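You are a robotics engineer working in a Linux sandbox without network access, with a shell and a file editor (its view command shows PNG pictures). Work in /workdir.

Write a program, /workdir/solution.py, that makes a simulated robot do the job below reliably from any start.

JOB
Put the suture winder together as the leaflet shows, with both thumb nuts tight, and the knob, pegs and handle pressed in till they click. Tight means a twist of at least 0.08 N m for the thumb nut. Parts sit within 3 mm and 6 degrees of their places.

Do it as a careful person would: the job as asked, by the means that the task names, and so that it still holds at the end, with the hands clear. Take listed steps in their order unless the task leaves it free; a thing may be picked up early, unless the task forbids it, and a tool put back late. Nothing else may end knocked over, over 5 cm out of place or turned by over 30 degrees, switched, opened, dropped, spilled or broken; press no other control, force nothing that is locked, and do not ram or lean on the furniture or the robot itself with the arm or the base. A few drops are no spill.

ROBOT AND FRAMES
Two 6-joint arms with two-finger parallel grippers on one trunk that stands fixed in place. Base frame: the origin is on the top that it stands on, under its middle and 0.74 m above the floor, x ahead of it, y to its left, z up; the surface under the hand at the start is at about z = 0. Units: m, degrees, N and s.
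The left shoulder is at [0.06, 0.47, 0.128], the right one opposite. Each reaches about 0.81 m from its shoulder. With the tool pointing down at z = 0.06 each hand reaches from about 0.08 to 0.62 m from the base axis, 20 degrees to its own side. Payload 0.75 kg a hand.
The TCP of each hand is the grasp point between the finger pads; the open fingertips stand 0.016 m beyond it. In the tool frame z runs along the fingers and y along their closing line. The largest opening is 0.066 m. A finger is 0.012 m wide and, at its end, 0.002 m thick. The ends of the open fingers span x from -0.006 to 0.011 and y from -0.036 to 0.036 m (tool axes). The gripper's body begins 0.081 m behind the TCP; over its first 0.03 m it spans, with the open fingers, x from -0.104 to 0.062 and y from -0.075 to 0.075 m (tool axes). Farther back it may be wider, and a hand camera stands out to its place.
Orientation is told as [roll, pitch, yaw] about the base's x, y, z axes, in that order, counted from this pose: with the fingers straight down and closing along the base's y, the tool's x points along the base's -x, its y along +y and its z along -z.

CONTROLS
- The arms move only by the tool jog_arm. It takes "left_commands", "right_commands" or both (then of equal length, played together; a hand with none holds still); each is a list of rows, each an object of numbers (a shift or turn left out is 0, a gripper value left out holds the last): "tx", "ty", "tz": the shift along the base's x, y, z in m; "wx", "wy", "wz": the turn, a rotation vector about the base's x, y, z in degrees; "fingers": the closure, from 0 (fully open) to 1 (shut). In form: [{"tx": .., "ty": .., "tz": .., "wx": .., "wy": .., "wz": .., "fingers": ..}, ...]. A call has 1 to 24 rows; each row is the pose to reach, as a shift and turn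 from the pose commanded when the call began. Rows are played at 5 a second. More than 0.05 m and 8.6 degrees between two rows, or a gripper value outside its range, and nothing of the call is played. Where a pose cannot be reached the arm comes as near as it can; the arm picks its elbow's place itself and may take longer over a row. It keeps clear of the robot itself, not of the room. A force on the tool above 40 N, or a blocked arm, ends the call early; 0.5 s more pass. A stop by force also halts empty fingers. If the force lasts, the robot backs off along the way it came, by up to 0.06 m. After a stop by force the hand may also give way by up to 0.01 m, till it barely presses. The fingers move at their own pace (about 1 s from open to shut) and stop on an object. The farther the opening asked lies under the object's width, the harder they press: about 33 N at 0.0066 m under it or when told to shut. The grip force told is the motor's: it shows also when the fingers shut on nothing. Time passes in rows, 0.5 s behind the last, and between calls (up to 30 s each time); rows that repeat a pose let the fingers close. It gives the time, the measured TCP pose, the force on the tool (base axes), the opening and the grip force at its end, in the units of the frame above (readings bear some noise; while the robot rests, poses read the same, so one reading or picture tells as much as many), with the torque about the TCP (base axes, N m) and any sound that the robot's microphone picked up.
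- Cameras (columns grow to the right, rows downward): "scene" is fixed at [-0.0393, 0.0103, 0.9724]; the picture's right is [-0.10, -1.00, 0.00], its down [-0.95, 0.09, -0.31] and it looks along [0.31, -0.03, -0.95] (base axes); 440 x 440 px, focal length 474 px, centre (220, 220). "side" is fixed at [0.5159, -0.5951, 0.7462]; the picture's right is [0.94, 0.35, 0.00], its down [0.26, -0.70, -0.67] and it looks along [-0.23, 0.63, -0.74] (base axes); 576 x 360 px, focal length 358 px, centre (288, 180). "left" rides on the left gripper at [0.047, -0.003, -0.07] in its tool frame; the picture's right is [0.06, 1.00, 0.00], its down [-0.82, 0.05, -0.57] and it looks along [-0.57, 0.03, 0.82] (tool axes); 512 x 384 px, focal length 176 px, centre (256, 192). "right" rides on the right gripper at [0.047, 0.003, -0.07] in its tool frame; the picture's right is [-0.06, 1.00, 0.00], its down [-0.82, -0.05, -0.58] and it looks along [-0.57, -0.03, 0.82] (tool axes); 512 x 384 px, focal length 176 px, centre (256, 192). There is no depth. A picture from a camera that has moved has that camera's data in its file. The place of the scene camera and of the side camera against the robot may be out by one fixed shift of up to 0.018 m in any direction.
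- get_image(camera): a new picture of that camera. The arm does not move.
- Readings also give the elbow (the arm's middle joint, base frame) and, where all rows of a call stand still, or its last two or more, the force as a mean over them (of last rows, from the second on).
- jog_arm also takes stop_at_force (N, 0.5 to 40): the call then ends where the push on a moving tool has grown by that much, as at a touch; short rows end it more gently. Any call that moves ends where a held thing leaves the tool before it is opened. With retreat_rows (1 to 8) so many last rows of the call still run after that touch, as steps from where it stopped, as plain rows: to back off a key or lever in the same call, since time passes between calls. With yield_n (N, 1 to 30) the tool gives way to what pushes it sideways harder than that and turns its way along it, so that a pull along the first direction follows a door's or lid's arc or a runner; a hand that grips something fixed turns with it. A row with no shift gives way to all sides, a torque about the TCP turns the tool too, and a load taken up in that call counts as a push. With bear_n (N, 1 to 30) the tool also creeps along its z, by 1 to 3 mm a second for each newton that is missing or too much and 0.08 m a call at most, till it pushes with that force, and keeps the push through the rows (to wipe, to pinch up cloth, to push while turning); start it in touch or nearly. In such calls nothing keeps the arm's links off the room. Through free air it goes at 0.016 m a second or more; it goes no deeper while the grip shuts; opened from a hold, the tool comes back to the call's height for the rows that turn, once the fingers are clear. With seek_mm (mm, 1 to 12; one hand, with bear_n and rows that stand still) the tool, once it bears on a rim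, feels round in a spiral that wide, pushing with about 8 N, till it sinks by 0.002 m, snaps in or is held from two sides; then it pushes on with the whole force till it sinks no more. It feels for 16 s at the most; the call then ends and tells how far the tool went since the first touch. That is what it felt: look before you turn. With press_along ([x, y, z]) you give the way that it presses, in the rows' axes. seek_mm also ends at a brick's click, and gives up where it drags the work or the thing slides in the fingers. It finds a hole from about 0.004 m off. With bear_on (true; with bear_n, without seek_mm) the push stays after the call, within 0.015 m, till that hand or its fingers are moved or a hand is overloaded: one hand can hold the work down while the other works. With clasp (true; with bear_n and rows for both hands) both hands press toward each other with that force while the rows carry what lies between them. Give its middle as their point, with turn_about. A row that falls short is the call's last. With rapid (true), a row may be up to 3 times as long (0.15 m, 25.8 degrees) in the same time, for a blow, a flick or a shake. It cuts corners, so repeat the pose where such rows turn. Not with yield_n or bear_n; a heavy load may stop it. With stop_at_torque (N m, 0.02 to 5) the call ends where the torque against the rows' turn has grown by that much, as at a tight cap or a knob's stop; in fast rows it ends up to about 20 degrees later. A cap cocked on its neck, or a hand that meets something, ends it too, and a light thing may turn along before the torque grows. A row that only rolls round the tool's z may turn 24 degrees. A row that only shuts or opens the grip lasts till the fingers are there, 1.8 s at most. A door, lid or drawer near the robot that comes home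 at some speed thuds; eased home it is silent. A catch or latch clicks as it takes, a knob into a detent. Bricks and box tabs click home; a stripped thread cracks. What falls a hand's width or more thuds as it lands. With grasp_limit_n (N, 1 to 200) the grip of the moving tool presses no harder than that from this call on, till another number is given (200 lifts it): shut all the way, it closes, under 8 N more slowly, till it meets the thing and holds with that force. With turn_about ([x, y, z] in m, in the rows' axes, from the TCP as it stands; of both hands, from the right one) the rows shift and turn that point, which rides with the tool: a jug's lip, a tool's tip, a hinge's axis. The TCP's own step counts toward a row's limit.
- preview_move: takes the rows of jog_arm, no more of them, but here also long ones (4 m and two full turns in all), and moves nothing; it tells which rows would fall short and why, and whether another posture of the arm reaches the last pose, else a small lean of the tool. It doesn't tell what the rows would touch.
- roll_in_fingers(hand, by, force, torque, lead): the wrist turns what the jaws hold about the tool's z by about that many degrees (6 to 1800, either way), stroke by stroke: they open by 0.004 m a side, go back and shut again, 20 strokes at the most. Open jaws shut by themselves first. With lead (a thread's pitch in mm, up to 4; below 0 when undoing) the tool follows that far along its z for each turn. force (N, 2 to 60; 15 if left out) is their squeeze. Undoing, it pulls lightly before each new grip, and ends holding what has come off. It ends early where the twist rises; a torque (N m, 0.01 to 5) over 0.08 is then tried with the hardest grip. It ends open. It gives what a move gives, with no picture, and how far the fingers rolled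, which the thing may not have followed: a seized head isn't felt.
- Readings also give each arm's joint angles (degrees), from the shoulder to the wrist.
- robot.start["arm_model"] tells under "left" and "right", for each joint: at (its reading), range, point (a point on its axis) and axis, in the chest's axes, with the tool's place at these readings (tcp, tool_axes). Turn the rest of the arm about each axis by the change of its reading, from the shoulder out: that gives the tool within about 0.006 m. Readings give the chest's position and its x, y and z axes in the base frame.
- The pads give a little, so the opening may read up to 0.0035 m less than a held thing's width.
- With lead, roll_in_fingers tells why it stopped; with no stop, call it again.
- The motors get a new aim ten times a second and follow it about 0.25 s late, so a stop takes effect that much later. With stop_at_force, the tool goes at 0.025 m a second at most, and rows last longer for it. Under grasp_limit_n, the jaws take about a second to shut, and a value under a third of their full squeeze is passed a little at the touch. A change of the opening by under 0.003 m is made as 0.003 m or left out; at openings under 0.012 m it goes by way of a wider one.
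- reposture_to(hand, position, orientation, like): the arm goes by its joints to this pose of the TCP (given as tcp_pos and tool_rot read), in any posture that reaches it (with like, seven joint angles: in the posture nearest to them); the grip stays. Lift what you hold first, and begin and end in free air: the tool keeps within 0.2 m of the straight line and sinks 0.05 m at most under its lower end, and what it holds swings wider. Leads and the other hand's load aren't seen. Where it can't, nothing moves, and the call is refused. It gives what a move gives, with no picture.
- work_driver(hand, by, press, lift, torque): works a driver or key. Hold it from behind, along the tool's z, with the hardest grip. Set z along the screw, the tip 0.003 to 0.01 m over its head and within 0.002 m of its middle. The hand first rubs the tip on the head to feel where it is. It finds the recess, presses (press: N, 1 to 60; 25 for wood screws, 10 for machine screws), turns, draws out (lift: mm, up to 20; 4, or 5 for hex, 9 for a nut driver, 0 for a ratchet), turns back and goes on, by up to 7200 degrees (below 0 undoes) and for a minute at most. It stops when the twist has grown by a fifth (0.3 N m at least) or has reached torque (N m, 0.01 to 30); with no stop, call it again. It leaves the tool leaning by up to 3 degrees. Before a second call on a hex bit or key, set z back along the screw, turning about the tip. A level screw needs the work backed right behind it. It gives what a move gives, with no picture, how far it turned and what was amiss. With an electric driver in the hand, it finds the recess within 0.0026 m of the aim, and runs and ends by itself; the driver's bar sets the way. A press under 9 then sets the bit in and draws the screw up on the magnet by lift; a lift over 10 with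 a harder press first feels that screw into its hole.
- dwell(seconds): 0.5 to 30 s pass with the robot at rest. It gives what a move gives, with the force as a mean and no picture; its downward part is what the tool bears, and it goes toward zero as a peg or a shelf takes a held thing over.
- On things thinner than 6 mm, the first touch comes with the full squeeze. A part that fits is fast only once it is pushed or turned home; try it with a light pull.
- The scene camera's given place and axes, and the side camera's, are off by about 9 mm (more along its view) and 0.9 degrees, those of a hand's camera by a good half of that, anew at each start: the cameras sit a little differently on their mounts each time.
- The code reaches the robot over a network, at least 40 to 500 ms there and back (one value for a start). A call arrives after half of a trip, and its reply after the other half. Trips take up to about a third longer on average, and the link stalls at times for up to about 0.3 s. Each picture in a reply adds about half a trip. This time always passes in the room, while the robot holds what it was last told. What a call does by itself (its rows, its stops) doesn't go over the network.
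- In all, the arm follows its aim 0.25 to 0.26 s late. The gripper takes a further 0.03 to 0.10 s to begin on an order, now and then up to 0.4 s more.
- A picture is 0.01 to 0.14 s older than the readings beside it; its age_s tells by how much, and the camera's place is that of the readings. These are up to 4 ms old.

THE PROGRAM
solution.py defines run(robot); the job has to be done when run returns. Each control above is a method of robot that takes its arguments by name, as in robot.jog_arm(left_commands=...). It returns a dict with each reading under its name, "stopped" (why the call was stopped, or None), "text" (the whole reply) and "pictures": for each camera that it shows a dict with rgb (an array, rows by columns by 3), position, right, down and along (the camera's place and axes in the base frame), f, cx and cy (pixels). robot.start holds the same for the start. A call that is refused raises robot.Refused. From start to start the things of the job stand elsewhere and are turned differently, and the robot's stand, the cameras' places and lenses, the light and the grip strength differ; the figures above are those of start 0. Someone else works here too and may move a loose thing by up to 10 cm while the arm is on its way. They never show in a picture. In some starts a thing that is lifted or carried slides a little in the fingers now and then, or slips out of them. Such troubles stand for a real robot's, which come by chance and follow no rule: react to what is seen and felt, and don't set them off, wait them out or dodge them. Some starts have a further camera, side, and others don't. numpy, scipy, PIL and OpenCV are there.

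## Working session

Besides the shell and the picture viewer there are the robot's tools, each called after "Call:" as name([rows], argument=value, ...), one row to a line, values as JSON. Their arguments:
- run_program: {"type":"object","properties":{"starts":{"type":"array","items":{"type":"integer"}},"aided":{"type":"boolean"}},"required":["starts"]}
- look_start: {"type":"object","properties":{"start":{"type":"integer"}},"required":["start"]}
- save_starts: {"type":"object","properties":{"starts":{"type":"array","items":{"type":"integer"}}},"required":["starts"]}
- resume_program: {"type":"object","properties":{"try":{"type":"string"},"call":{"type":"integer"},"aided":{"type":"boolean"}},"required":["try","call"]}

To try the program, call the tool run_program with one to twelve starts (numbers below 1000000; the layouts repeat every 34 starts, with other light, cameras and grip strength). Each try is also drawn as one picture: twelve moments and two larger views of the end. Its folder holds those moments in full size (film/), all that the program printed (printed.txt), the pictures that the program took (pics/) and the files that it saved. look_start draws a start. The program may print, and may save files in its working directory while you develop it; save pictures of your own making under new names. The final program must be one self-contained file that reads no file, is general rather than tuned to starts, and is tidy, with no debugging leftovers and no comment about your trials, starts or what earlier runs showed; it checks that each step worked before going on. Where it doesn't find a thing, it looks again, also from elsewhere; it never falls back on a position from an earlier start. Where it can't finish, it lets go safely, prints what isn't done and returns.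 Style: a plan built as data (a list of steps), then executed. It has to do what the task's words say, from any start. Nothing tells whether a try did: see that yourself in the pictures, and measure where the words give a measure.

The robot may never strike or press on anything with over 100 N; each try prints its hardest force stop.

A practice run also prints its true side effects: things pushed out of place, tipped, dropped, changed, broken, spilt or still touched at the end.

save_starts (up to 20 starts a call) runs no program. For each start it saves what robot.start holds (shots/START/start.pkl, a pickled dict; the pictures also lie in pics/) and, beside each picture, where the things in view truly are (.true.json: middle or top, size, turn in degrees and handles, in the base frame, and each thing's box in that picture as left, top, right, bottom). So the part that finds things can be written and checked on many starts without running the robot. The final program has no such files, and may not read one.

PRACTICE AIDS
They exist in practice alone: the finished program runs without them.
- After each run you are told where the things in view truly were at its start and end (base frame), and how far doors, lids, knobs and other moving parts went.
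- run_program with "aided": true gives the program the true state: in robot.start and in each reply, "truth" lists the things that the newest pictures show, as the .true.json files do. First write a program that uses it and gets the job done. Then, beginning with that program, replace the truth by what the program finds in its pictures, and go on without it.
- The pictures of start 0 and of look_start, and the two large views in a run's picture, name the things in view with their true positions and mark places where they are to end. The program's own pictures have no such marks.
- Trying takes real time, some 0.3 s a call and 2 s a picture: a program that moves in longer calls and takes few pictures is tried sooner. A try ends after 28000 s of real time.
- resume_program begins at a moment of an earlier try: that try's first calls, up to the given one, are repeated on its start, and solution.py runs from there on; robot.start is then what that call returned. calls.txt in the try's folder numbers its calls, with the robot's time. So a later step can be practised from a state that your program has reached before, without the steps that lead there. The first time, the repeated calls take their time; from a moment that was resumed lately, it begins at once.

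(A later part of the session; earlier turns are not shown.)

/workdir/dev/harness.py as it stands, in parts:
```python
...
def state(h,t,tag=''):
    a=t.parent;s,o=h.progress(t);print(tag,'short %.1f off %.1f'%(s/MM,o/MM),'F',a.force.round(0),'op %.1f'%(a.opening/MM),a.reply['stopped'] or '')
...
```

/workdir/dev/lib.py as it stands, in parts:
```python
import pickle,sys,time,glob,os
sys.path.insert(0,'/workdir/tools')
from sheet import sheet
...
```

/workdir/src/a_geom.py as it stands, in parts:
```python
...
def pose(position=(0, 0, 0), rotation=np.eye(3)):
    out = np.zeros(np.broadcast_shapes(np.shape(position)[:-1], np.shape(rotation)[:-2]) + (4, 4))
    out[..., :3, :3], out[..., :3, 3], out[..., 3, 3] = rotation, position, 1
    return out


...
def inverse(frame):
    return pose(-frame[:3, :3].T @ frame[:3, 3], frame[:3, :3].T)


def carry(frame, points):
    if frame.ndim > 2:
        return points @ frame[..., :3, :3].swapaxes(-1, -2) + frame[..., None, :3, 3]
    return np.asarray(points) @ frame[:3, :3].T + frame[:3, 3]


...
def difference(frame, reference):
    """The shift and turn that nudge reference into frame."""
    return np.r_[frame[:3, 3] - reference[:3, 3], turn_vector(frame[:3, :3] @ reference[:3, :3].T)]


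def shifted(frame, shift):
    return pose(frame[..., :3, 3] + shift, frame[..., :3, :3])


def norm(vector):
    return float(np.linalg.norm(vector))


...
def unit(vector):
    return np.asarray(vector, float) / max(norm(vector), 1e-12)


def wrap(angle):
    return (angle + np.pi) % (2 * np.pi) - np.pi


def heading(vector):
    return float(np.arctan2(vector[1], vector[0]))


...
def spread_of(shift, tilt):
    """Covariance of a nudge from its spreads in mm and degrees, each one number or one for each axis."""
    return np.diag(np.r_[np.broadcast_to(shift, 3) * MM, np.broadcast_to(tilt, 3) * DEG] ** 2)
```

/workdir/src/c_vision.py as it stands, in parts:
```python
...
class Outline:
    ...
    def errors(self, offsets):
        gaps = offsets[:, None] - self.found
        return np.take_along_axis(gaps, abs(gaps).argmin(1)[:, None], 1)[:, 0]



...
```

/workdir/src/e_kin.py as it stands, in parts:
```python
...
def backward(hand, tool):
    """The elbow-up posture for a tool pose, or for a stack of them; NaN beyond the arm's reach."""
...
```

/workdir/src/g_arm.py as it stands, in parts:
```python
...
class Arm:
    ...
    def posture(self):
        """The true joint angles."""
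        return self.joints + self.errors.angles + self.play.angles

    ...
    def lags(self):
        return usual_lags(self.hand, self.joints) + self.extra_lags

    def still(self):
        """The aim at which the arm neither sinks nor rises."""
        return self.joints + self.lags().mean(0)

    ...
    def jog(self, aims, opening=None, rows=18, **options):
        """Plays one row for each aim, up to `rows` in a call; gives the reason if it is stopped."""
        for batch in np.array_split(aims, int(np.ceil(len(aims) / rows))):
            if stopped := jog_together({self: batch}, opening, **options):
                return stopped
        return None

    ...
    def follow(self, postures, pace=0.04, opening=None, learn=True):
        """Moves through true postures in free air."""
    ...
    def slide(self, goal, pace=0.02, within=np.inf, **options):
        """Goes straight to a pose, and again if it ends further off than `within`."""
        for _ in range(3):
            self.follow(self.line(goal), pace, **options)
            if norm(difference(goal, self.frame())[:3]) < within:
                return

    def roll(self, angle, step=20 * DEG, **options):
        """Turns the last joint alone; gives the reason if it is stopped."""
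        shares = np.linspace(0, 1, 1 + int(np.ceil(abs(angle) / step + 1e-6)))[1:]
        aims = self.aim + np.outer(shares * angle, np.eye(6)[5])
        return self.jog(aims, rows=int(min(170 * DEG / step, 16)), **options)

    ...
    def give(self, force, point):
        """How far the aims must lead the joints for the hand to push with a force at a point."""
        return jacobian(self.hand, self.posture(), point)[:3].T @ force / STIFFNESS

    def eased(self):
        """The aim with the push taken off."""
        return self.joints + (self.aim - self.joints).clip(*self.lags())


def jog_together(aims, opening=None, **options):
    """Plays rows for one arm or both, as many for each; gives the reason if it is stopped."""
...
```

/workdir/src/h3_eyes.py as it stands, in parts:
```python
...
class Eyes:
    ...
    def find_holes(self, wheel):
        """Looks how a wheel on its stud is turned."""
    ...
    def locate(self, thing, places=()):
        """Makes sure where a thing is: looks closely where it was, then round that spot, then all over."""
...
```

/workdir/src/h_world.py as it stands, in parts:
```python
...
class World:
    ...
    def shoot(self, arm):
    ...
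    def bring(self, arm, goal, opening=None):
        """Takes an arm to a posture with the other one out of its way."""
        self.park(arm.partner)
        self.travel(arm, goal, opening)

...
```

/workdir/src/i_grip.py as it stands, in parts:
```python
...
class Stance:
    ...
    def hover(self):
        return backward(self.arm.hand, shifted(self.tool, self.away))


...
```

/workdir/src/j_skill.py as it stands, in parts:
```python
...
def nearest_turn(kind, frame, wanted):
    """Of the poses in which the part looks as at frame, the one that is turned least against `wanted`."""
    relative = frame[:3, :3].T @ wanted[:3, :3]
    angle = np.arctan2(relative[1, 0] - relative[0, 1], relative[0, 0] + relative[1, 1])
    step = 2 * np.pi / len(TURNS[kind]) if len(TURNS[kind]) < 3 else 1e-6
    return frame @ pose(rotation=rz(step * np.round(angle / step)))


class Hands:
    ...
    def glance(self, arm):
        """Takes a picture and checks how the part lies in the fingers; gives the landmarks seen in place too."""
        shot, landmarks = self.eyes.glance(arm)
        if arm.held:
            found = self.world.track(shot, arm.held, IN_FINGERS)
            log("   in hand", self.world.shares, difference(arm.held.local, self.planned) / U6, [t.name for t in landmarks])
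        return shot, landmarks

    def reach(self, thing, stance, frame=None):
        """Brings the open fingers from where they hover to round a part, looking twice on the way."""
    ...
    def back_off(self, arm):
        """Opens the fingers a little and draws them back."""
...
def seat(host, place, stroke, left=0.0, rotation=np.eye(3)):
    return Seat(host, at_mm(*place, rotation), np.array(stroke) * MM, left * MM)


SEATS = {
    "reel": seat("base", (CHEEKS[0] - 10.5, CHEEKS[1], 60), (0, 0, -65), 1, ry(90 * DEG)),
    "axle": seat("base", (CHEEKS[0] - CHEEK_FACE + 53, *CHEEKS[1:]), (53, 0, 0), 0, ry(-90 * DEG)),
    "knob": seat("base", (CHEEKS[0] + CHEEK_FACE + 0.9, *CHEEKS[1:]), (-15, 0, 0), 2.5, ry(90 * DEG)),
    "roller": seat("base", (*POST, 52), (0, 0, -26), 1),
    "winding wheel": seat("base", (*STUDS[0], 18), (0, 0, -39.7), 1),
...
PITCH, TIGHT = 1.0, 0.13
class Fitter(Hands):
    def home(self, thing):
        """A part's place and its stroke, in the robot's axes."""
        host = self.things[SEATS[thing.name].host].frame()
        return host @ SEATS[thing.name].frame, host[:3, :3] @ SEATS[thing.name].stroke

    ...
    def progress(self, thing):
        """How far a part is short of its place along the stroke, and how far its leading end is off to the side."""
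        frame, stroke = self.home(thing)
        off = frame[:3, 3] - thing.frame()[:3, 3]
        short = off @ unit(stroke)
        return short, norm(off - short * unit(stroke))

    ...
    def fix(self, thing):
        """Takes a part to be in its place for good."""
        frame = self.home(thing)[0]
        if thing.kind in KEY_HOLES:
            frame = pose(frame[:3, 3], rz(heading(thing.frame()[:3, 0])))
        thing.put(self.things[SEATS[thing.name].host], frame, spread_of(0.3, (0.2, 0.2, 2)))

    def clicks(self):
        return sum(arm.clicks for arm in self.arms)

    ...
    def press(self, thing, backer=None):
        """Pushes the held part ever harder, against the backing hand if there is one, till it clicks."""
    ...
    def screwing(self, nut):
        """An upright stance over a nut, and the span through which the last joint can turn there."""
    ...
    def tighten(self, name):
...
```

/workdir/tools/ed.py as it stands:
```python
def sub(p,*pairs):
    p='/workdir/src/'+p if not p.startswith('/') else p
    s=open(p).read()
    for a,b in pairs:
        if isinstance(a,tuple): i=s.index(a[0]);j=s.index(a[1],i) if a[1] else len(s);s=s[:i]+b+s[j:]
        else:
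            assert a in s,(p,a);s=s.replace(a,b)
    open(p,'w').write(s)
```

```bash
cd /workdir; cat src/j_skill.py
```

```text
# ---------------------------------------------------------------- taking and leaving parts

HOVER = 0.014
AT_REST = spread_of((1, 1, 0.3), (0.3, 0.3, 1.5))
IN_FINGERS = spread_of((0.7, 0.1, 0.7), (0.3, 2, 0.5))
REVERSIBLE = ("roller", "nut", "peg")


def nearest_turn(kind, frame, wanted):
    """Of the poses in which the part looks as at frame, the one that is turned least against `wanted`."""
    relative = frame[:3, :3].T @ wanted[:3, :3]
    angle = np.arctan2(relative[1, 0] - relative[0, 1], relative[0, 0] + relative[1, 1])
    step = 2 * np.pi / len(TURNS[kind]) if len(TURNS[kind]) < 3 else 1e-6
    return frame @ pose(rotation=rz(step * np.round(angle / step)))


class Hands:
    def __init__(self, world):
        self.world, self.things, self.arms, self.eyes = world, world.things, list(world.arms.values()), Eyes(world)

    def site(self, thing, frame, slack, away=None):
        obstacles = {arm: self.world.obstacles(arm, [thing], PARKED[arm.partner.hand]) for arm in self.arms}
        return Site(thing.kind, frame, obstacles, slack, away)

    def glance(self, arm):
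        """Takes a picture and checks how the part lies in the fingers; gives the landmarks seen in place too."""
        shot, landmarks = self.eyes.glance(arm)
        if arm.held:
            found = self.world.track(shot, arm.held, IN_FINGERS)
            log("   in hand", self.world.shares, difference(arm.held.local, self.planned) / U6, [t.name for t in landmarks])
        return shot, landmarks

    def reach(self, thing, stance, frame=None):
        """Brings the open fingers from where they hover to round a part, looking twice on the way."""
        arm, grip = stance.arm, stance.grip
        host = self.things.get(NESTS.get(thing.kind, ("",))[0])
        for share in (0.35, 0):
            shot, landmarks = self.glance(arm)
            found = self.world.track(shot, thing, AT_REST)
            log("   reach", self.world.shares, [t.name for t in landmarks])
            if not found and not (thing.kind == "peg" and host in landmarks) and not (frame and landmarks):
                raise Trouble(f"the {thing.name} isn't where it was seen")
            tool = nearest_turn(thing.kind, frame() if frame else thing.frame(), stance.tool @ grip.hold) @ inverse(grip.hold)
            arm.slide(shifted(tool, share * stance.away), 0.01, 0.002 if share == 0 else np.inf)

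    def close(self, thing, stance):
        arm = stance.arm
        arm.set_fingers(0)
        log("   closed", arm.opening / MM, arm.reply[arm.hand + "_finger_force"])
        if not -4 * MM < arm.opening - stance.grip.width < 1.5 * MM:
            raise Trouble(f"the fingers didn't shut squarely on the {thing.name}")

    def take(self, thing, stance):
        arm, grip = stance.arm, stance.grip
        self.world.bring(arm, stance.hover(), min(grip.width + 14 * MM, FULL_OPENING))
        self.reach(thing, stance)
        self.close(thing, stance)
        local = inverse(arm.frame()) @ nearest_turn(thing.kind, thing.frame(), arm.frame() @ grip.hold)
        hold = shifted(grip.hold, (local[:3, 3] - grip.hold[:3, 3]) * [1, 0, 1])
        thing.put(arm, arm.frame() @ hold, spread_of((1, 0.3, 1), (1.5, 3, 1.5)))
        arm.held, arm.held_width = thing, grip.width
        self.planned = grip.hold  # dev

    def pick_up(self, thing, stance):
        self.take(thing, stance)
        stance.arm.slide(shifted(stance.arm.frame(), 0.035 * EZ), 0.008)
        self.glance(stance.arm)

    def stance_at(self, site, thing):
        """How the arm that holds a part can bring it to a site, as it now lies in the fingers."""
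        arm = thing.parent
        if arm not in site.obstacles:
            return Stance(arm, None, None, None, np.inf)
        return site.best(arm, Grip(thing.local, arm.held_width))

    def tool_for(self, thing, frame):
        return nearest_turn(thing.kind, frame, thing.frame()) @ inverse(thing.local)

    def back_off(self, arm):
        """Opens the fingers a little and draws them back."""
        if arm.held:
            arm.release()
        arm.set_fingers(min(arm.opening + 9 * MM, FULL_OPENING))
        tool = arm.frame()
        ways = [shifted(tool, length * way) for length in (0.04, 0.025) for way in (-tool[:3, 2], EZ)]
        arm.slide(next((goal for goal in ways if leeway(backward(arm.hand, goal)) > 0), ways[-1]), 0.01)

    def perches(self, thing):
        """Sites on free parts of the table where a part can be left and taken anew."""
        points = np.vstack([other.points()[::7, :2] for other in self.world.known() if other is not thing])
        rim = ConvexHull(np.vstack([points, [shoulder[:2] for shoulder in SHOULDERS.values()]])).equations
        spots = np.mgrid[0.1:0.6:0.015, -0.4:0.4:0.015].reshape(2, -1).T
        room = np.min([cKDTree(points).query(spots)[0], norm_of(spots) - 0.06,
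                       -(spots @ rim[:, :2].T + rim[:, 2]).max(1) + 0.02], 0) - thing.shape.radius
        reach = np.max([norm_of(spots - shoulder[:2]) for shoulder in SHOULDERS.values()], 0)
        merit = np.where(room > 0.015, room.clip(0, 0.07) - 0.2 * reach, -np.inf)
        lies = resting(thing.kind)
        lies = shifted(lies, -carry(lies, thing.shape.middle) * [1, 1, 0])
        obstacles = self.site(thing, lies, 0).obstacles
        for _ in range(8):
            if np.isinf(merit.max()):
                return
            spot = spots[merit.argmax()]
            merit[norm_of(spots - spot) < 0.08] = -np.inf
            for spin in spins(30 if lies[2, 2] < 0.5 else 60 if thing.kind in KEY_HOLES else 360):
                yield Site(thing.kind, pose((*spot, 0)) @ spin @ lies, obstacles, 6 * MM, 0.04 * EZ)

    def put_down(self, thing, target=None):
        """Leaves the held part on the table, if need be so that it can be taken to a target from there."""
        cost, stance = np.inf, None
        for perch in self.perches(thing):
            there = self.stance_at(perch, thing)
            if there.cost < cost:
                total = there.cost + (min(best_carry(perch, target, cost - there.cost)[0], 50) if target else 0)
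                if total < cost:
                    cost, stance = total, there
        log("   put down", cost)
        if stance is None:
            raise Trouble(f"there is no place to put the {thing.name} down")
        arm, frame = stance.arm, stance.tool @ stance.grip.hold
        self.world.bring(arm, stance.hover())
        self.glance(arm)
        tool = self.tool_for(thing, frame)
        arm.slide(shifted(tool, 0.008 * EZ), 0.01)
        arm.slide(shifted(tool, -0.002 * EZ), 0.004, learn=False)
        frame = nearest_turn(thing.kind, frame, thing.frame())
        self.back_off(arm)
        thing.put(None, frame, ON_TABLE)

    def first_stance(self, thing, target):
        """How to take a part for a target, and whether it must be left on the table and taken anew on the way."""
        frames = [thing.frame()]
        if thing.kind in REVERSIBLE and frames[0][2, 2] < 0.5:
            frames.append(frames[0] @ pose(2 * thing.shape.middle, rx(np.pi)))
        best = (np.inf, None, False, None)
        for frame in frames:
            source = self.site(thing, frame, 7 * MM)
            cost, first, _ = best_carry(source, target)
            best = min(best, (cost, first, False, frame), key=lambda entry: entry[0])
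            for perch in self.perches(thing) if best[0] > 3.5 else []:
                there, first, _ = best_carry(source, perch, best[0] - 2.5)
                if first:
                    cost = there + 2.5 + best_carry(perch, target, best[0] - 2.5 - there)[0]
                    best = min(best, (cost, first, True, frame), key=lambda entry: entry[0])
        cost, first, detour, frame = best
        log("   plan", cost, first and first.arm.hand, "detour" * detour)
        if first is None:
            raise Trouble(f"no hand can take the {thing.name} where it lies")
        if frame is not frames[0]:
            thing.put(None, frame, AT_REST)
        return first, detour

    def fetch(self, thing, target):
        """Takes a part and gives the stance in which it comes to the target."""
        for _ in range(4):
            detour = False
            if not isinstance(thing.parent, Arm):
                first, detour = self.first_stance(thing, target)
                self.pick_up(thing, first)
            last = self.stance_at(target, thing)
            if last.cost < (3 if detour else 12):
                return last
            self.put_down(thing, target)
            self.eyes.locate(thing)
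        raise Trouble(f"no hand can bring the {thing.name} to its place")


# ---------------------------------------------------------------- fitting parts

@dataclass(frozen=True, eq=False)
class Seat:
    """Where a part belongs, in the axes of the thing that takes it; its way there from the first touch; and how
    much of that way is left when it has slid as far as it goes without force."""
    host: str
    frame: np.ndarray
    stroke: np.ndarray
    left: float


def seat(host, place, stroke, left=0.0, rotation=np.eye(3)):
    return Seat(host, at_mm(*place, rotation), np.array(stroke) * MM, left * MM)


SEATS = {
    "reel": seat("base", (CHEEKS[0] - 10.5, CHEEKS[1], 60), (0, 0, -65), 1, ry(90 * DEG)),
    "axle": seat("base", (CHEEKS[0] - CHEEK_FACE + 53, *CHEEKS[1:]), (53, 0, 0), 0, ry(-90 * DEG)),
    "knob": seat("base", (CHEEKS[0] + CHEEK_FACE + 0.9, *CHEEKS[1:]), (-15, 0, 0), 2.5, ry(90 * DEG)),
    "roller": seat("base", (*POST, 52), (0, 0, -26), 1),
    "winding wheel": seat("base", (*STUDS[0], 18), (0, 0, -39.7), 1),
    "crank wheel": seat("base", (*STUDS[1], 18), (0, 0, -39.7), 1),
    "first nut": seat("base", (*STUDS[0], 46), (0, 0, -11.7), 6.5),
    "second nut": seat("base", (*STUDS[1], 46), (0, 0, -11.7), 6.5),
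    "handle": seat("crank wheel", (HANDLE_CIRCLE, 0, 1.5), (0, 0, -11.5), 3),
    "first peg": seat("winding wheel", (PEG_CIRCLE, 0, 1), (0, 0, -12), 3),
    "second peg": seat("winding wheel", (-PEG_CIRCLE, 0, 1), (0, 0, -12), 3),
}
TRIES = 7
PITCH, TIGHT = 1.0, 0.13


class Fitter(Hands):
    def home(self, thing):
        """A part's place and its stroke, in the robot's axes."""
        host = self.things[SEATS[thing.name].host].frame()
        return host @ SEATS[thing.name].frame, host[:3, :3] @ SEATS[thing.name].stroke

    def home_site(self, thing):
        frame, stroke = self.home(thing)
        return self.site(thing, frame, 2.5 * MM, -stroke - HOVER * unit(stroke))

    def progress(self, thing):
        """How far a part is short of its place along the stroke, and how far its leading end is off to the side."""
        frame, stroke = self.home(thing)
        off = frame[:3, 3] - thing.frame()[:3, 3]
        short = off @ unit(stroke)
        return short, norm(off - short * unit(stroke))

    def engaged(self, thing):
        (frame, stroke), (short, aside) = self.home(thing), self.progress(thing)
        lean = angle_between(frame[:3, 2], thing.frame()[:3, 2])
        return -0.006 < short < norm(stroke) - 0.002 and aside < 0.0045 and min(lean, np.pi - lean) < 12 * DEG

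    def seated(self, thing):
        frame, seat = self.home(thing)[0], SEATS[thing.name]
        twist = norm(difference(nearest_turn(thing.kind, frame, thing.frame()), thing.frame())[3:])
        log("   seated?", np.array(self.progress(thing)) / MM, twist / DEG)
        return (self.engaged(thing) and self.progress(thing)[0] < seat.left + 0.0045
                and (thing.kind not in KEY_HOLES or twist < 5 * DEG))

    def fix(self, thing):
        """Takes a part to be in its place for good."""
        frame = self.home(thing)[0]
        if thing.kind in KEY_HOLES:
            frame = pose(frame[:3, 3], rz(heading(thing.frame()[:3, 0])))
        thing.put(self.things[SEATS[thing.name].host], frame, spread_of(0.3, (0.2, 0.2, 2)))

    def clicks(self):
        return sum(arm.clicks for arm in self.arms)

    def line_up(self, thing):
        arm, host = thing.parent, self.things[SEATS[thing.name].host]
        for gap in (0.007, 0.002):
            shot, landmarks = self.glance(arm)
            if host.name != "base":
                landmarks += [self.world.track(shot, host, spread_of(0.1, (0.05, 0.05, 2))) and self.things["base"]]
            if self.things["base"] not in landmarks and "base" in self.eyes.moved(shot):
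                raise Trouble("the base isn't where it was seen")
            frame, stroke = self.home(thing)
            arm.slide(shifted(self.tool_for(thing, frame), -stroke - gap * unit(stroke)), 0.005,
                      0.0015 if gap < 0.005 else np.inf)

    def feed(self, thing, last_tool):
        """Slides the held part along its stroke as far as it goes without force; False if it sticks before."""
        arm, way, left = thing.parent, unit(self.home(thing)[1]), SEATS[thing.name].left
        short = self.progress(thing)[0]
        while short > left + 0.0007:
            goal = max(short - 0.005, left - 0.0015)
            arm.slide(shifted(last_tool, -goal * way), 0.0025, learn=False)
            before, short = short, self.progress(thing)[0]
            state(self, thing, "   feed")
            if before - short < 0.25 * (before - goal):
                return short < left + 0.003
        return True

    def seek(self, thing, force):
        """Lets the hand feel round for the hole and push on."""
        arm = thing.parent
        reply = arm.act("jog_arm", bear_n=force, seek_mm=4, press_along=unit(self.home(thing)[1]).tolist(),
                        **{arm.hand + "_commands": [{"tx": 0}] * 2})
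        said(reply); state(self, thing, "   seek")  # dev

    def slide_in(self, thing):
        arm, (frame, stroke) = thing.parent, self.home(thing)
        last_tool = shifted(arm.frame(), self.progress(thing)[0] * unit(stroke))
        if not self.engaged(thing):
            self.line_up(thing)
            last_tool = self.tool_for(thing, self.home(thing)[0])
        if not self.feed(thing, last_tool):
            self.seek(thing, 10)
            last_tool = shifted(arm.frame(), self.progress(thing)[0] * unit(stroke))
            if not (self.engaged(thing) and self.feed(thing, last_tool)):
                raise Trouble(f"the {thing.name} sticks")

    def press(self, thing, backer=None):
        """Pushes the held part ever harder, against the backing hand if there is one, till it clicks."""
        way, point, heard = unit(self.home(thing)[1]), thing.middle(), self.clicks()
        pushes = {thing.parent: way, backer: -way} if backer else {thing.parent: way}
        aims = {arm: arm.aim for arm in pushes}
        for force in range(4, 41, 4):
            goals = {arm: aims[arm] + arm.give(force * push, point) for arm, push in pushes.items()}
            stopped = jog_together({arm: np.linspace(arm.aim, goal, 4)[[1, 2, 3, 3]] for arm, goal in goals.items()})
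            state(self, thing, f"   press {force} {self.clicks()}")
            if self.clicks() > heard or stopped or max(norm(arm.force) for arm in pushes) > 34:
                break
        jog_together({arm: np.linspace(arm.aim, arm.eased(), 3)[1:] for arm in pushes})

    def bracing(self, thing, backed):
        """The stance in which one hand backs a part, and the site at which the other presses the thing onto it."""
        head, source, options = self.site(backed, backed.frame(), 4 * MM), self.site(thing, thing.frame(), 7 * MM), []
        for arm in self.arms:
            other = arm.partner
            backs = sorted((head.best(other, grip) for grip in GRIPS[backed.kind]), key=lambda stance: stance.cost)
            for back in (back for back in backs[:4] if back.cost < np.inf):
                target = self.home_site(thing)
                target.obstacles = {arm: self.world.obstacles(arm, [thing], backward(other.hand, back.tool))}
                cost = min(target.best(arm, grip).cost for grip in GRIPS[thing.kind]) + 4
                direct = self.stance_at(target, thing).cost if isinstance(thing.parent, Arm) else best_carry(source, target, cost)[0]
                options.append((back.cost + min(cost, direct), back, target))
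        cost, back, target = min(options, key=lambda option: option[0], default=(np.inf, None, None))
        log("   bracing", cost, back and back.arm.hand)
        if cost == np.inf:
            raise Trouble(f"the hands can't get at both ends of the {backed.name}")
        return back, target

    def grasp_engaged(self, thing, target):
        """Takes hold of a part that is already on its way in."""
        here = Site(thing.kind, thing.frame(), target.obstacles, 4 * MM)
        first = best_carry(here, Site(thing.kind, target.frame, target.obstacles, 2.5 * MM, 0 * EZ))[1]
        if first is None:
            raise Trouble(f"no hand can get at the {thing.name}")
        self.take(thing, first)

    def attempt(self, thing, clicks, backed):
        host = self.things[SEATS[thing.name].host]
        if host.kind in KEY_HOLES and not isinstance(thing.parent, Arm):
            self.eyes.find_holes(host)
            self.eyes.locate(thing)
        back, target = self.bracing(thing, backed) if backed else (None, self.home_site(thing))
        if self.engaged(thing) and not isinstance(thing.parent, Arm):
            self.grasp_engaged(thing, target)
        else:
            stance = self.fetch(thing, target)
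            self.world.bring(stance.arm, stance.hover())
        arm = thing.parent
        if back:
            self.world.travel(back.arm, back.hover(), back.grip.width + 10 * MM)
            self.reach(backed, back, backed.frame)
            self.close(backed, back)
        heard = self.clicks()
        self.slide_in(thing)
        if clicks and self.clicks() == heard:
            self.press(thing, back and back.arm)
        if thing.kind in KEY_HOLES:
            self.glance(arm)
            turned = nearest_turn(thing.kind, self.home(thing)[0], thing.frame())
            arm.slide(pose(thing.frame()[:3, 3], turned[:3, :3]) @ inverse(thing.local), learn=False)
        self.back_off(arm)
        if back:
            self.back_off(back.arm)
        return self.world.track(self.glance(arm)[0], thing, AT_REST)

    def recover(self, thing):
        """Gets the hands clear after a mishap; a part that is still held stays in the hand."""
        for arm in self.arms:
            if arm.held and self.progress(thing)[1] < 0.01:
                stroke = self.home(thing)[1]
                out = norm(stroke) + HOVER - self.progress(thing)[0]
                arm.slide(shifted(arm.frame(), -max(out, 0.002) * unit(stroke)), 0.005, learn=False)
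            elif not arm.held and arm.frame()[2, 3] < 0.17:
                self.back_off(arm)

    def mount(self, name, clicks=False, backed=None):
        """Puts a part in its place, trying again after mishaps."""
        thing, heard, seen, mishap = self.things[name], self.clicks(), False, False
        for number in range(TRIES):
            try:
                if mishap:
                    mishap = False
                    self.recover(thing)
                    if isinstance(thing.parent, Arm) and number % 2 == 0:
                        self.put_down(thing)
                        self.eyes.locate(self.things["base"])
                clicked = clicks and self.clicks() > heard
                if not (seen or clicked or isinstance(thing.parent, Arm)):
                    frame, stroke = self.home(thing)
                    self.eyes.locate(thing, [shifted(frame, -share * stroke) for share in (0.1, 0.55)] * bool(number))
                if clicked or (not clicks and not isinstance(thing.parent, Arm) and self.seated(thing)):
                    return self.fix(thing)
                seen = self.attempt(thing, clicks, self.things.get(backed)) and self.seated(thing)
            except Trouble as trouble:
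                print(f"Mishap with the {name}: {trouble}.")
                seen, mishap = False, True
        raise Trouble(f"the {name} won't go into its place")

    def screwing(self, nut):
        """An upright stance over a nut, and the span through which the last joint can turn there."""
        site, options = self.site(nut, nut.frame(), 6 * MM), []
        rolls = np.linspace(LOWEST[5], HIGHEST[5], 43)[1:-1]
        for arm in self.arms:
            if (stance := site.best(arm, SCREWING)).cost < np.inf:
                postures = np.c_[np.tile(backward(arm.hand, stance.tool)[:5], (len(rolls), 1)), rolls]
                middles, radii = arm_balls(arm.hand, postures, BODY_BALLS)
                free = site.obstacles[arm].gaps(middles, radii) > 8 * MM
                span = max((list(run) for fits, run in itertools.groupby(range(len(rolls)), free.__getitem__) if fits),
                           key=len, default=[0])
                options.append((stance.cost + 8 / len(span), stance, rolls[span[0]], rolls[span[-1]]))
        cost, stance, first, last = min(options, key=lambda option: option[0], default=(np.inf, None, 0, 0))
        log("   screwing", cost, stance and stance.arm.hand, first / DEG, last / DEG)
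        if last - first < 40 * DEG:
            raise Trouble(f"no hand has room to turn the {nut.name}")
        return stance, first, last

    def tighten(self, name):
        nut = self.things[name]
        nut.put(nut.parent, shifted(self.home(nut)[0], SEATS[name].left * EZ), spread_of(0.3, 0.2))
        stance, first, last = self.screwing(nut)
        arm = stance.arm
        self.world.bring(arm, stance.hover(), 32 * MM)
        self.reach(nut, stance, nut.frame)
        def tell(tag):  # dev
            o = arm.reply
            log(tag, carry(inverse(self.things["base"].frame()), arm.frame()[:3, 3]) / MM, 'q6 %.1f lag %.2f' % (arm.joints[5] / DEG, (arm.aim - arm.joints)[5] / DEG), 'F', arm.force, 'T', o[arm.hand + '_ft_torque'], 'op', arm.opening / MM, o.get('heard', ''), o['time'])
        for _ in range(14):
            arm.jog(np.tile(arm.still(), (2, 1)), 32 * MM)
            self.world.shoot(arm); log(tru(self.world, name), tru(self.world, "winding wheel"))  # dev
            arm.roll(first - arm.posture()[5])
            middle = shifted(self.home(nut)[0], 3.5 * MM * EZ)
            tool = nearest_turn(nut.kind, middle, arm.frame() @ SCREWING.hold) @ inverse(SCREWING.hold)
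            tell("   back")
            if norm(difference(tool, arm.frame())[:3]) > 1.5 * MM:
                arm.slide(tool, 0.005, 1.5 * MM)
            arm.jog(np.tile(arm.still(), (2, 1)), 0)
            tell("   shut")
            stopped = arm.roll(last - first, stop_at_torque=0.08)
            tell("   rolled"); log(stopped)
            if stopped:
                for _ in range(8):
                    arm.roll(0.4 * DEG); tell("     more")
                break
        arm.jog(np.tile(arm.still(), (2, 1)), 32 * MM)
        self.world.shoot(arm); log(tru(self.world, name), tru(self.world, "winding wheel"))  # dev
        self.back_off(arm)
        self.fix(nut)
```

```bash
cd /workdir; cat > tmp/e1.py <<'EOF'
import sys; sys.path.insert(0,'/workdir/tools')
from ed import sub
sub('j_skill.py',
(('    "first nut": seat("base"','}\nTRIES'),'''    "first nut": seat("base", (*STUDS[0], 46.7), (0, 0, -11), 6),
    "second nut": seat("base", (*STUDS[1], 46.7), (0, 0, -11), 6),
    "handle": seat("crank wheel", (HANDLE_CIRCLE, 0, 3), (0, 0, -10), 4.5),
    "first peg": seat("winding wheel", (PEG_CIRCLE, 0, 3), (0, 0, -10), 4.5),
    "second peg": seat("winding wheel", (-PEG_CIRCLE, 0, 3), (0, 0, -10), 4.5),
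'''),
('PITCH, TIGHT = 1.0, 0.13\n','TIGHT = 0.16\n'),
(('    def press(self','    def bracing'),'''    def press(self, thing, backer=None):
        """Pushes the held part ever harder, against the backing hand if there is one, till it clicks."""
        way, point, heard = unit(self.home(thing)[1]), thing.middle(), self.clicks()
        pushes = {thing.parent: way, backer: -way} if backer else {thing.parent: way}
        tools, short = {arm: arm.frame() for arm in pushes}, self.progress(thing)[0]
        for force in range(4, 45, 4):
            gone = {thing.parent: min(short - self.progress(thing)[0], 0.008) + 0.0015, backer: 0.0005}
            goals = {arm: arm.leaning(shifted(tools[arm], gone[arm] * push), push) + arm.give(force * push, point)
                     for arm, push in pushes.items()}
            stopped = jog_together({arm: np.linspace(arm.aim, goal, 4)[[1, 2, 3, 3]] for arm, goal in goals.items()})
            state(self, thing, f"   press {force} {self.clicks()}")
            if self.clicks() > heard or stopped or max(norm(arm.force) for arm in pushes) > 36:
                break
        jog_together({arm: np.linspace(arm.aim, arm.eased(), 3)[1:] for arm in pushes})

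    def square_up(self, thing):
        """Turns a wheel to stand as the leaflet shows it, by the part that has just been pressed into it."""
        arm, wheel = thing.parent, self.things[SEATS[thing.name].host]
        wanted = nearest_turn(wheel.kind, self.home(wheel)[0], wheel.frame())
        self.glance(arm)
        angle = wrap(heading(SEATS[thing.name].frame[:3, 3]) - heading(carry(inverse(wanted), thing.frame()[:3, 3])))
        log("   square up", angle / DEG)
        if abs(angle) > 1.5 * DEG:
            swings = wanted @ pose(rotation=rz(np.linspace(0, angle, 6)[1:])) @ inverse(wanted)
            arm.follow(backward(arm.hand, swings @ arm.frame()), 0.003, learn=False)
        wheel.put(wheel.parent, wanted, spread_of(0.3, (0.2, 0.2, 3)))

'''),
(('        host = self.things[SEATS[thing.name].host]\n        if host.kind in KEY_HOLES and not','        back, target = self.bracing'),''),
('''            self.press(thing, back and back.arm)
''','''            self.press(thing, back and back.arm)
        if SEATS[thing.name].host in KEY_HOLES and self.clicks() > heard:
            self.square_up(thing)
'''),
('''                    frame, stroke = self.home(thing)
                    self.eyes.locate(thing, [''','''                    if SEATS[name].host in KEY_HOLES:
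                        self.eyes.find_holes(self.things[SEATS[name].host])
                    frame, stroke = self.home(thing)
                    self.eyes.locate(thing, ['''),
(('    def tighten(self',None),'''    def tighten(self, name):
        nut = self.things[name]
        nut.put(nut.parent, shifted(self.home(nut)[0], SEATS[name].left * EZ), spread_of(0.3, 0.2))
        stance, first, last = self.screwing(nut)
        arm = stance.arm
        self.world.bring(arm, stance.hover(), 32 * MM)
        self.reach(nut, stance, nut.frame)
        def tell(tag):  # dev
            o = arm.reply
            log(tag, carry(inverse(self.things["base"].frame()), arm.frame()[:3, 3]) / MM, 'q6 %.1f lag %.2f' % (arm.joints[5] / DEG, (arm.aim - arm.joints)[5] / DEG), 'F', arm.force, 'T', o[arm.hand + '_ft_torque'], 'op', arm.opening / MM, o.get('heard', ''), o['time'])
        done = False
        for _ in range(14):
            arm.jog(np.tile(arm.still(), (2, 1)), 32 * MM)
            arm.roll(first - arm.posture()[5])
            middle = shifted(self.home(nut)[0], 3 * MM * EZ)
            tool = nearest_turn(nut.kind, middle, arm.frame() @ SCREWING.hold) @ inverse(SCREWING.hold)
            if norm(difference(tool, arm.frame())[:3]) > 1.5 * MM:
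                arm.slide(tool, 0.005, 1.5 * MM)
            arm.jog(np.tile(arm.still(), (2, 1)), 0)
            tell("   shut")
            stopped = arm.roll(last - first, stop_at_torque=0.08)
            tell("   rolled"); log(stopped)
            if stopped:
                for k in range(45):
                    if arm.posture()[5] > last: break
                    arm.roll((1 if k < 10 else 3) * DEG); tell("     more")
                    if (arm.aim - arm.joints)[5] > (1.2 if name == "first nut" else 3.5) * DEG or 'crack' in str(arm.reply.get('heard')) or k == 44:
                        done = True
                        break
                if done: break
        arm.jog(np.tile(arm.still(), (2, 1)), 32 * MM)
        self.world.shoot(arm); log(tru(self.world, name), tru(self.world, "winding wheel"))  # dev
        self.back_off(arm)
        self.fix(nut)
'''))
sub('g_arm.py',
('''    def eased(self):''','''    def leaning(self, tool, way):
        """The aim for a true pose at which each joint is about to give in to a move along `way`."""
        here, ahead = backward(self.hand, shifted(tool, np.outer((0, 0.002), way)))
        low, high = self.lags()
        share = ((ahead - here) / (0.16 * DEG) + 0.5).clip(0, 1)
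        return here - self.errors.angles - self.play.angles + low + share * (high - low)

    def eased(self):'''))
EOF
python3 tmp/e1.py
cat > dev/opts.py <<'EOF'
PLAN=[p for p in PLAN if p[1] in('winding wheel','first nut','second nut','first peg','second peg','crank wheel','handle')]
TRIES=3
EOF
```

```text
(no output)
```

Call:
run_program(starts=[3], aided=true)

```text
start 3: the program ran to its end; ended at 722 s after 493 calls; force stops 0; side effects: wd handle is still touched; picture: runs/025_start3/film.png
truly, at the start (base frame, m): winder base middle [0.345, 0.009, 0.04], turned -85.0 degrees; yellow line reel middle [0.428, 0.32, 0.055], turned -55.0 degrees; reel axle middle [0.339, 0.351, 0.022], turned -175.0 degrees; guide roller middle [0.198, -0.123, 0.01], turned 66.0 degrees; winding wheel middle [0.453, -0.228, 0.014], turned -114.0 degrees; crank wheel middle [0.497, -0.383, 0.014], turned -15.0 degrees; axle knob middle [0.336, 0.277, 0.022], turned 176.0 degrees; thumb nut middle [0.118, -0.277, 0.006], turned -16.0 degrees; thumb nut middle [0.342, -0.224, 0.006], turned 110.0 degrees; winding peg middle [0.217, -0.191, 0.038], turned -63.0 degrees; winding peg middle [0.237, -0.231, 0.038], turned -63.0 degrees; crank handle middle [0.386, -0.359, 0.008], turned -80.0 degrees; peg block middle [0.237, -0.231, 0.009], turned -63.0 degrees; leaflet middle [0.633, -0.008, 0.133], turned -89.0 degrees; spool rest middle [0.388, 0.322, 0.017], turned -94.0 degrees
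truly, at the end (base frame, m): winder base middle [0.346, 0.01, 0.04], turned -85.0 degrees; yellow line reel middle [0.428, 0.32, 0.055], turned -55.0 degrees; reel axle middle [0.339, 0.351, 0.022], turned -175.0 degrees; guide roller middle [0.198, -0.123, 0.01], turned 66.0 degrees; winding wheel middle [0.314, -0.023, 0.032], turned 94.0 degrees; crank wheel middle [0.365, -0.081, 0.032], turned -85.0 degrees; axle knob middle [0.336, 0.277, 0.022], turned 176.0 degrees; thumb nut middle [0.314, -0.024, 0.053], turned 118.0 degrees; thumb nut middle [0.365, -0.082, 0.053], turned 95.0 degrees; winding peg middle [0.217, -0.191, 0.038], turned -63.0 degrees; winding peg middle [0.237, -0.231, 0.038], turned -63.0 degrees; crank handle middle [0.387, -0.358, 0.044], turned -81.0 degrees; peg block middle [0.237, -0.231, 0.009], turned -63.0 degrees; spool rest middle [0.388, 0.322, 0.017], turned -94.0 degrees; leaflet middle [0.633, -0.008, 0.133], turned -89.0 degrees
Mishap with the first nut: the first nut slipped out of the right hand.
Mishap with the handle: there is no place to put the handle down.
Mishap with the handle: there is no place to put the handle down.
Mishap with the handle: there is no place to put the handle down.
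Giving up: the handle won't go into its place.
Not done: mount the handle, mount the first peg, mount the second peg.
The right hand isn't clear: there is no place to put the handle down.
calls 493 shots 63 real 358 cpu 41
```

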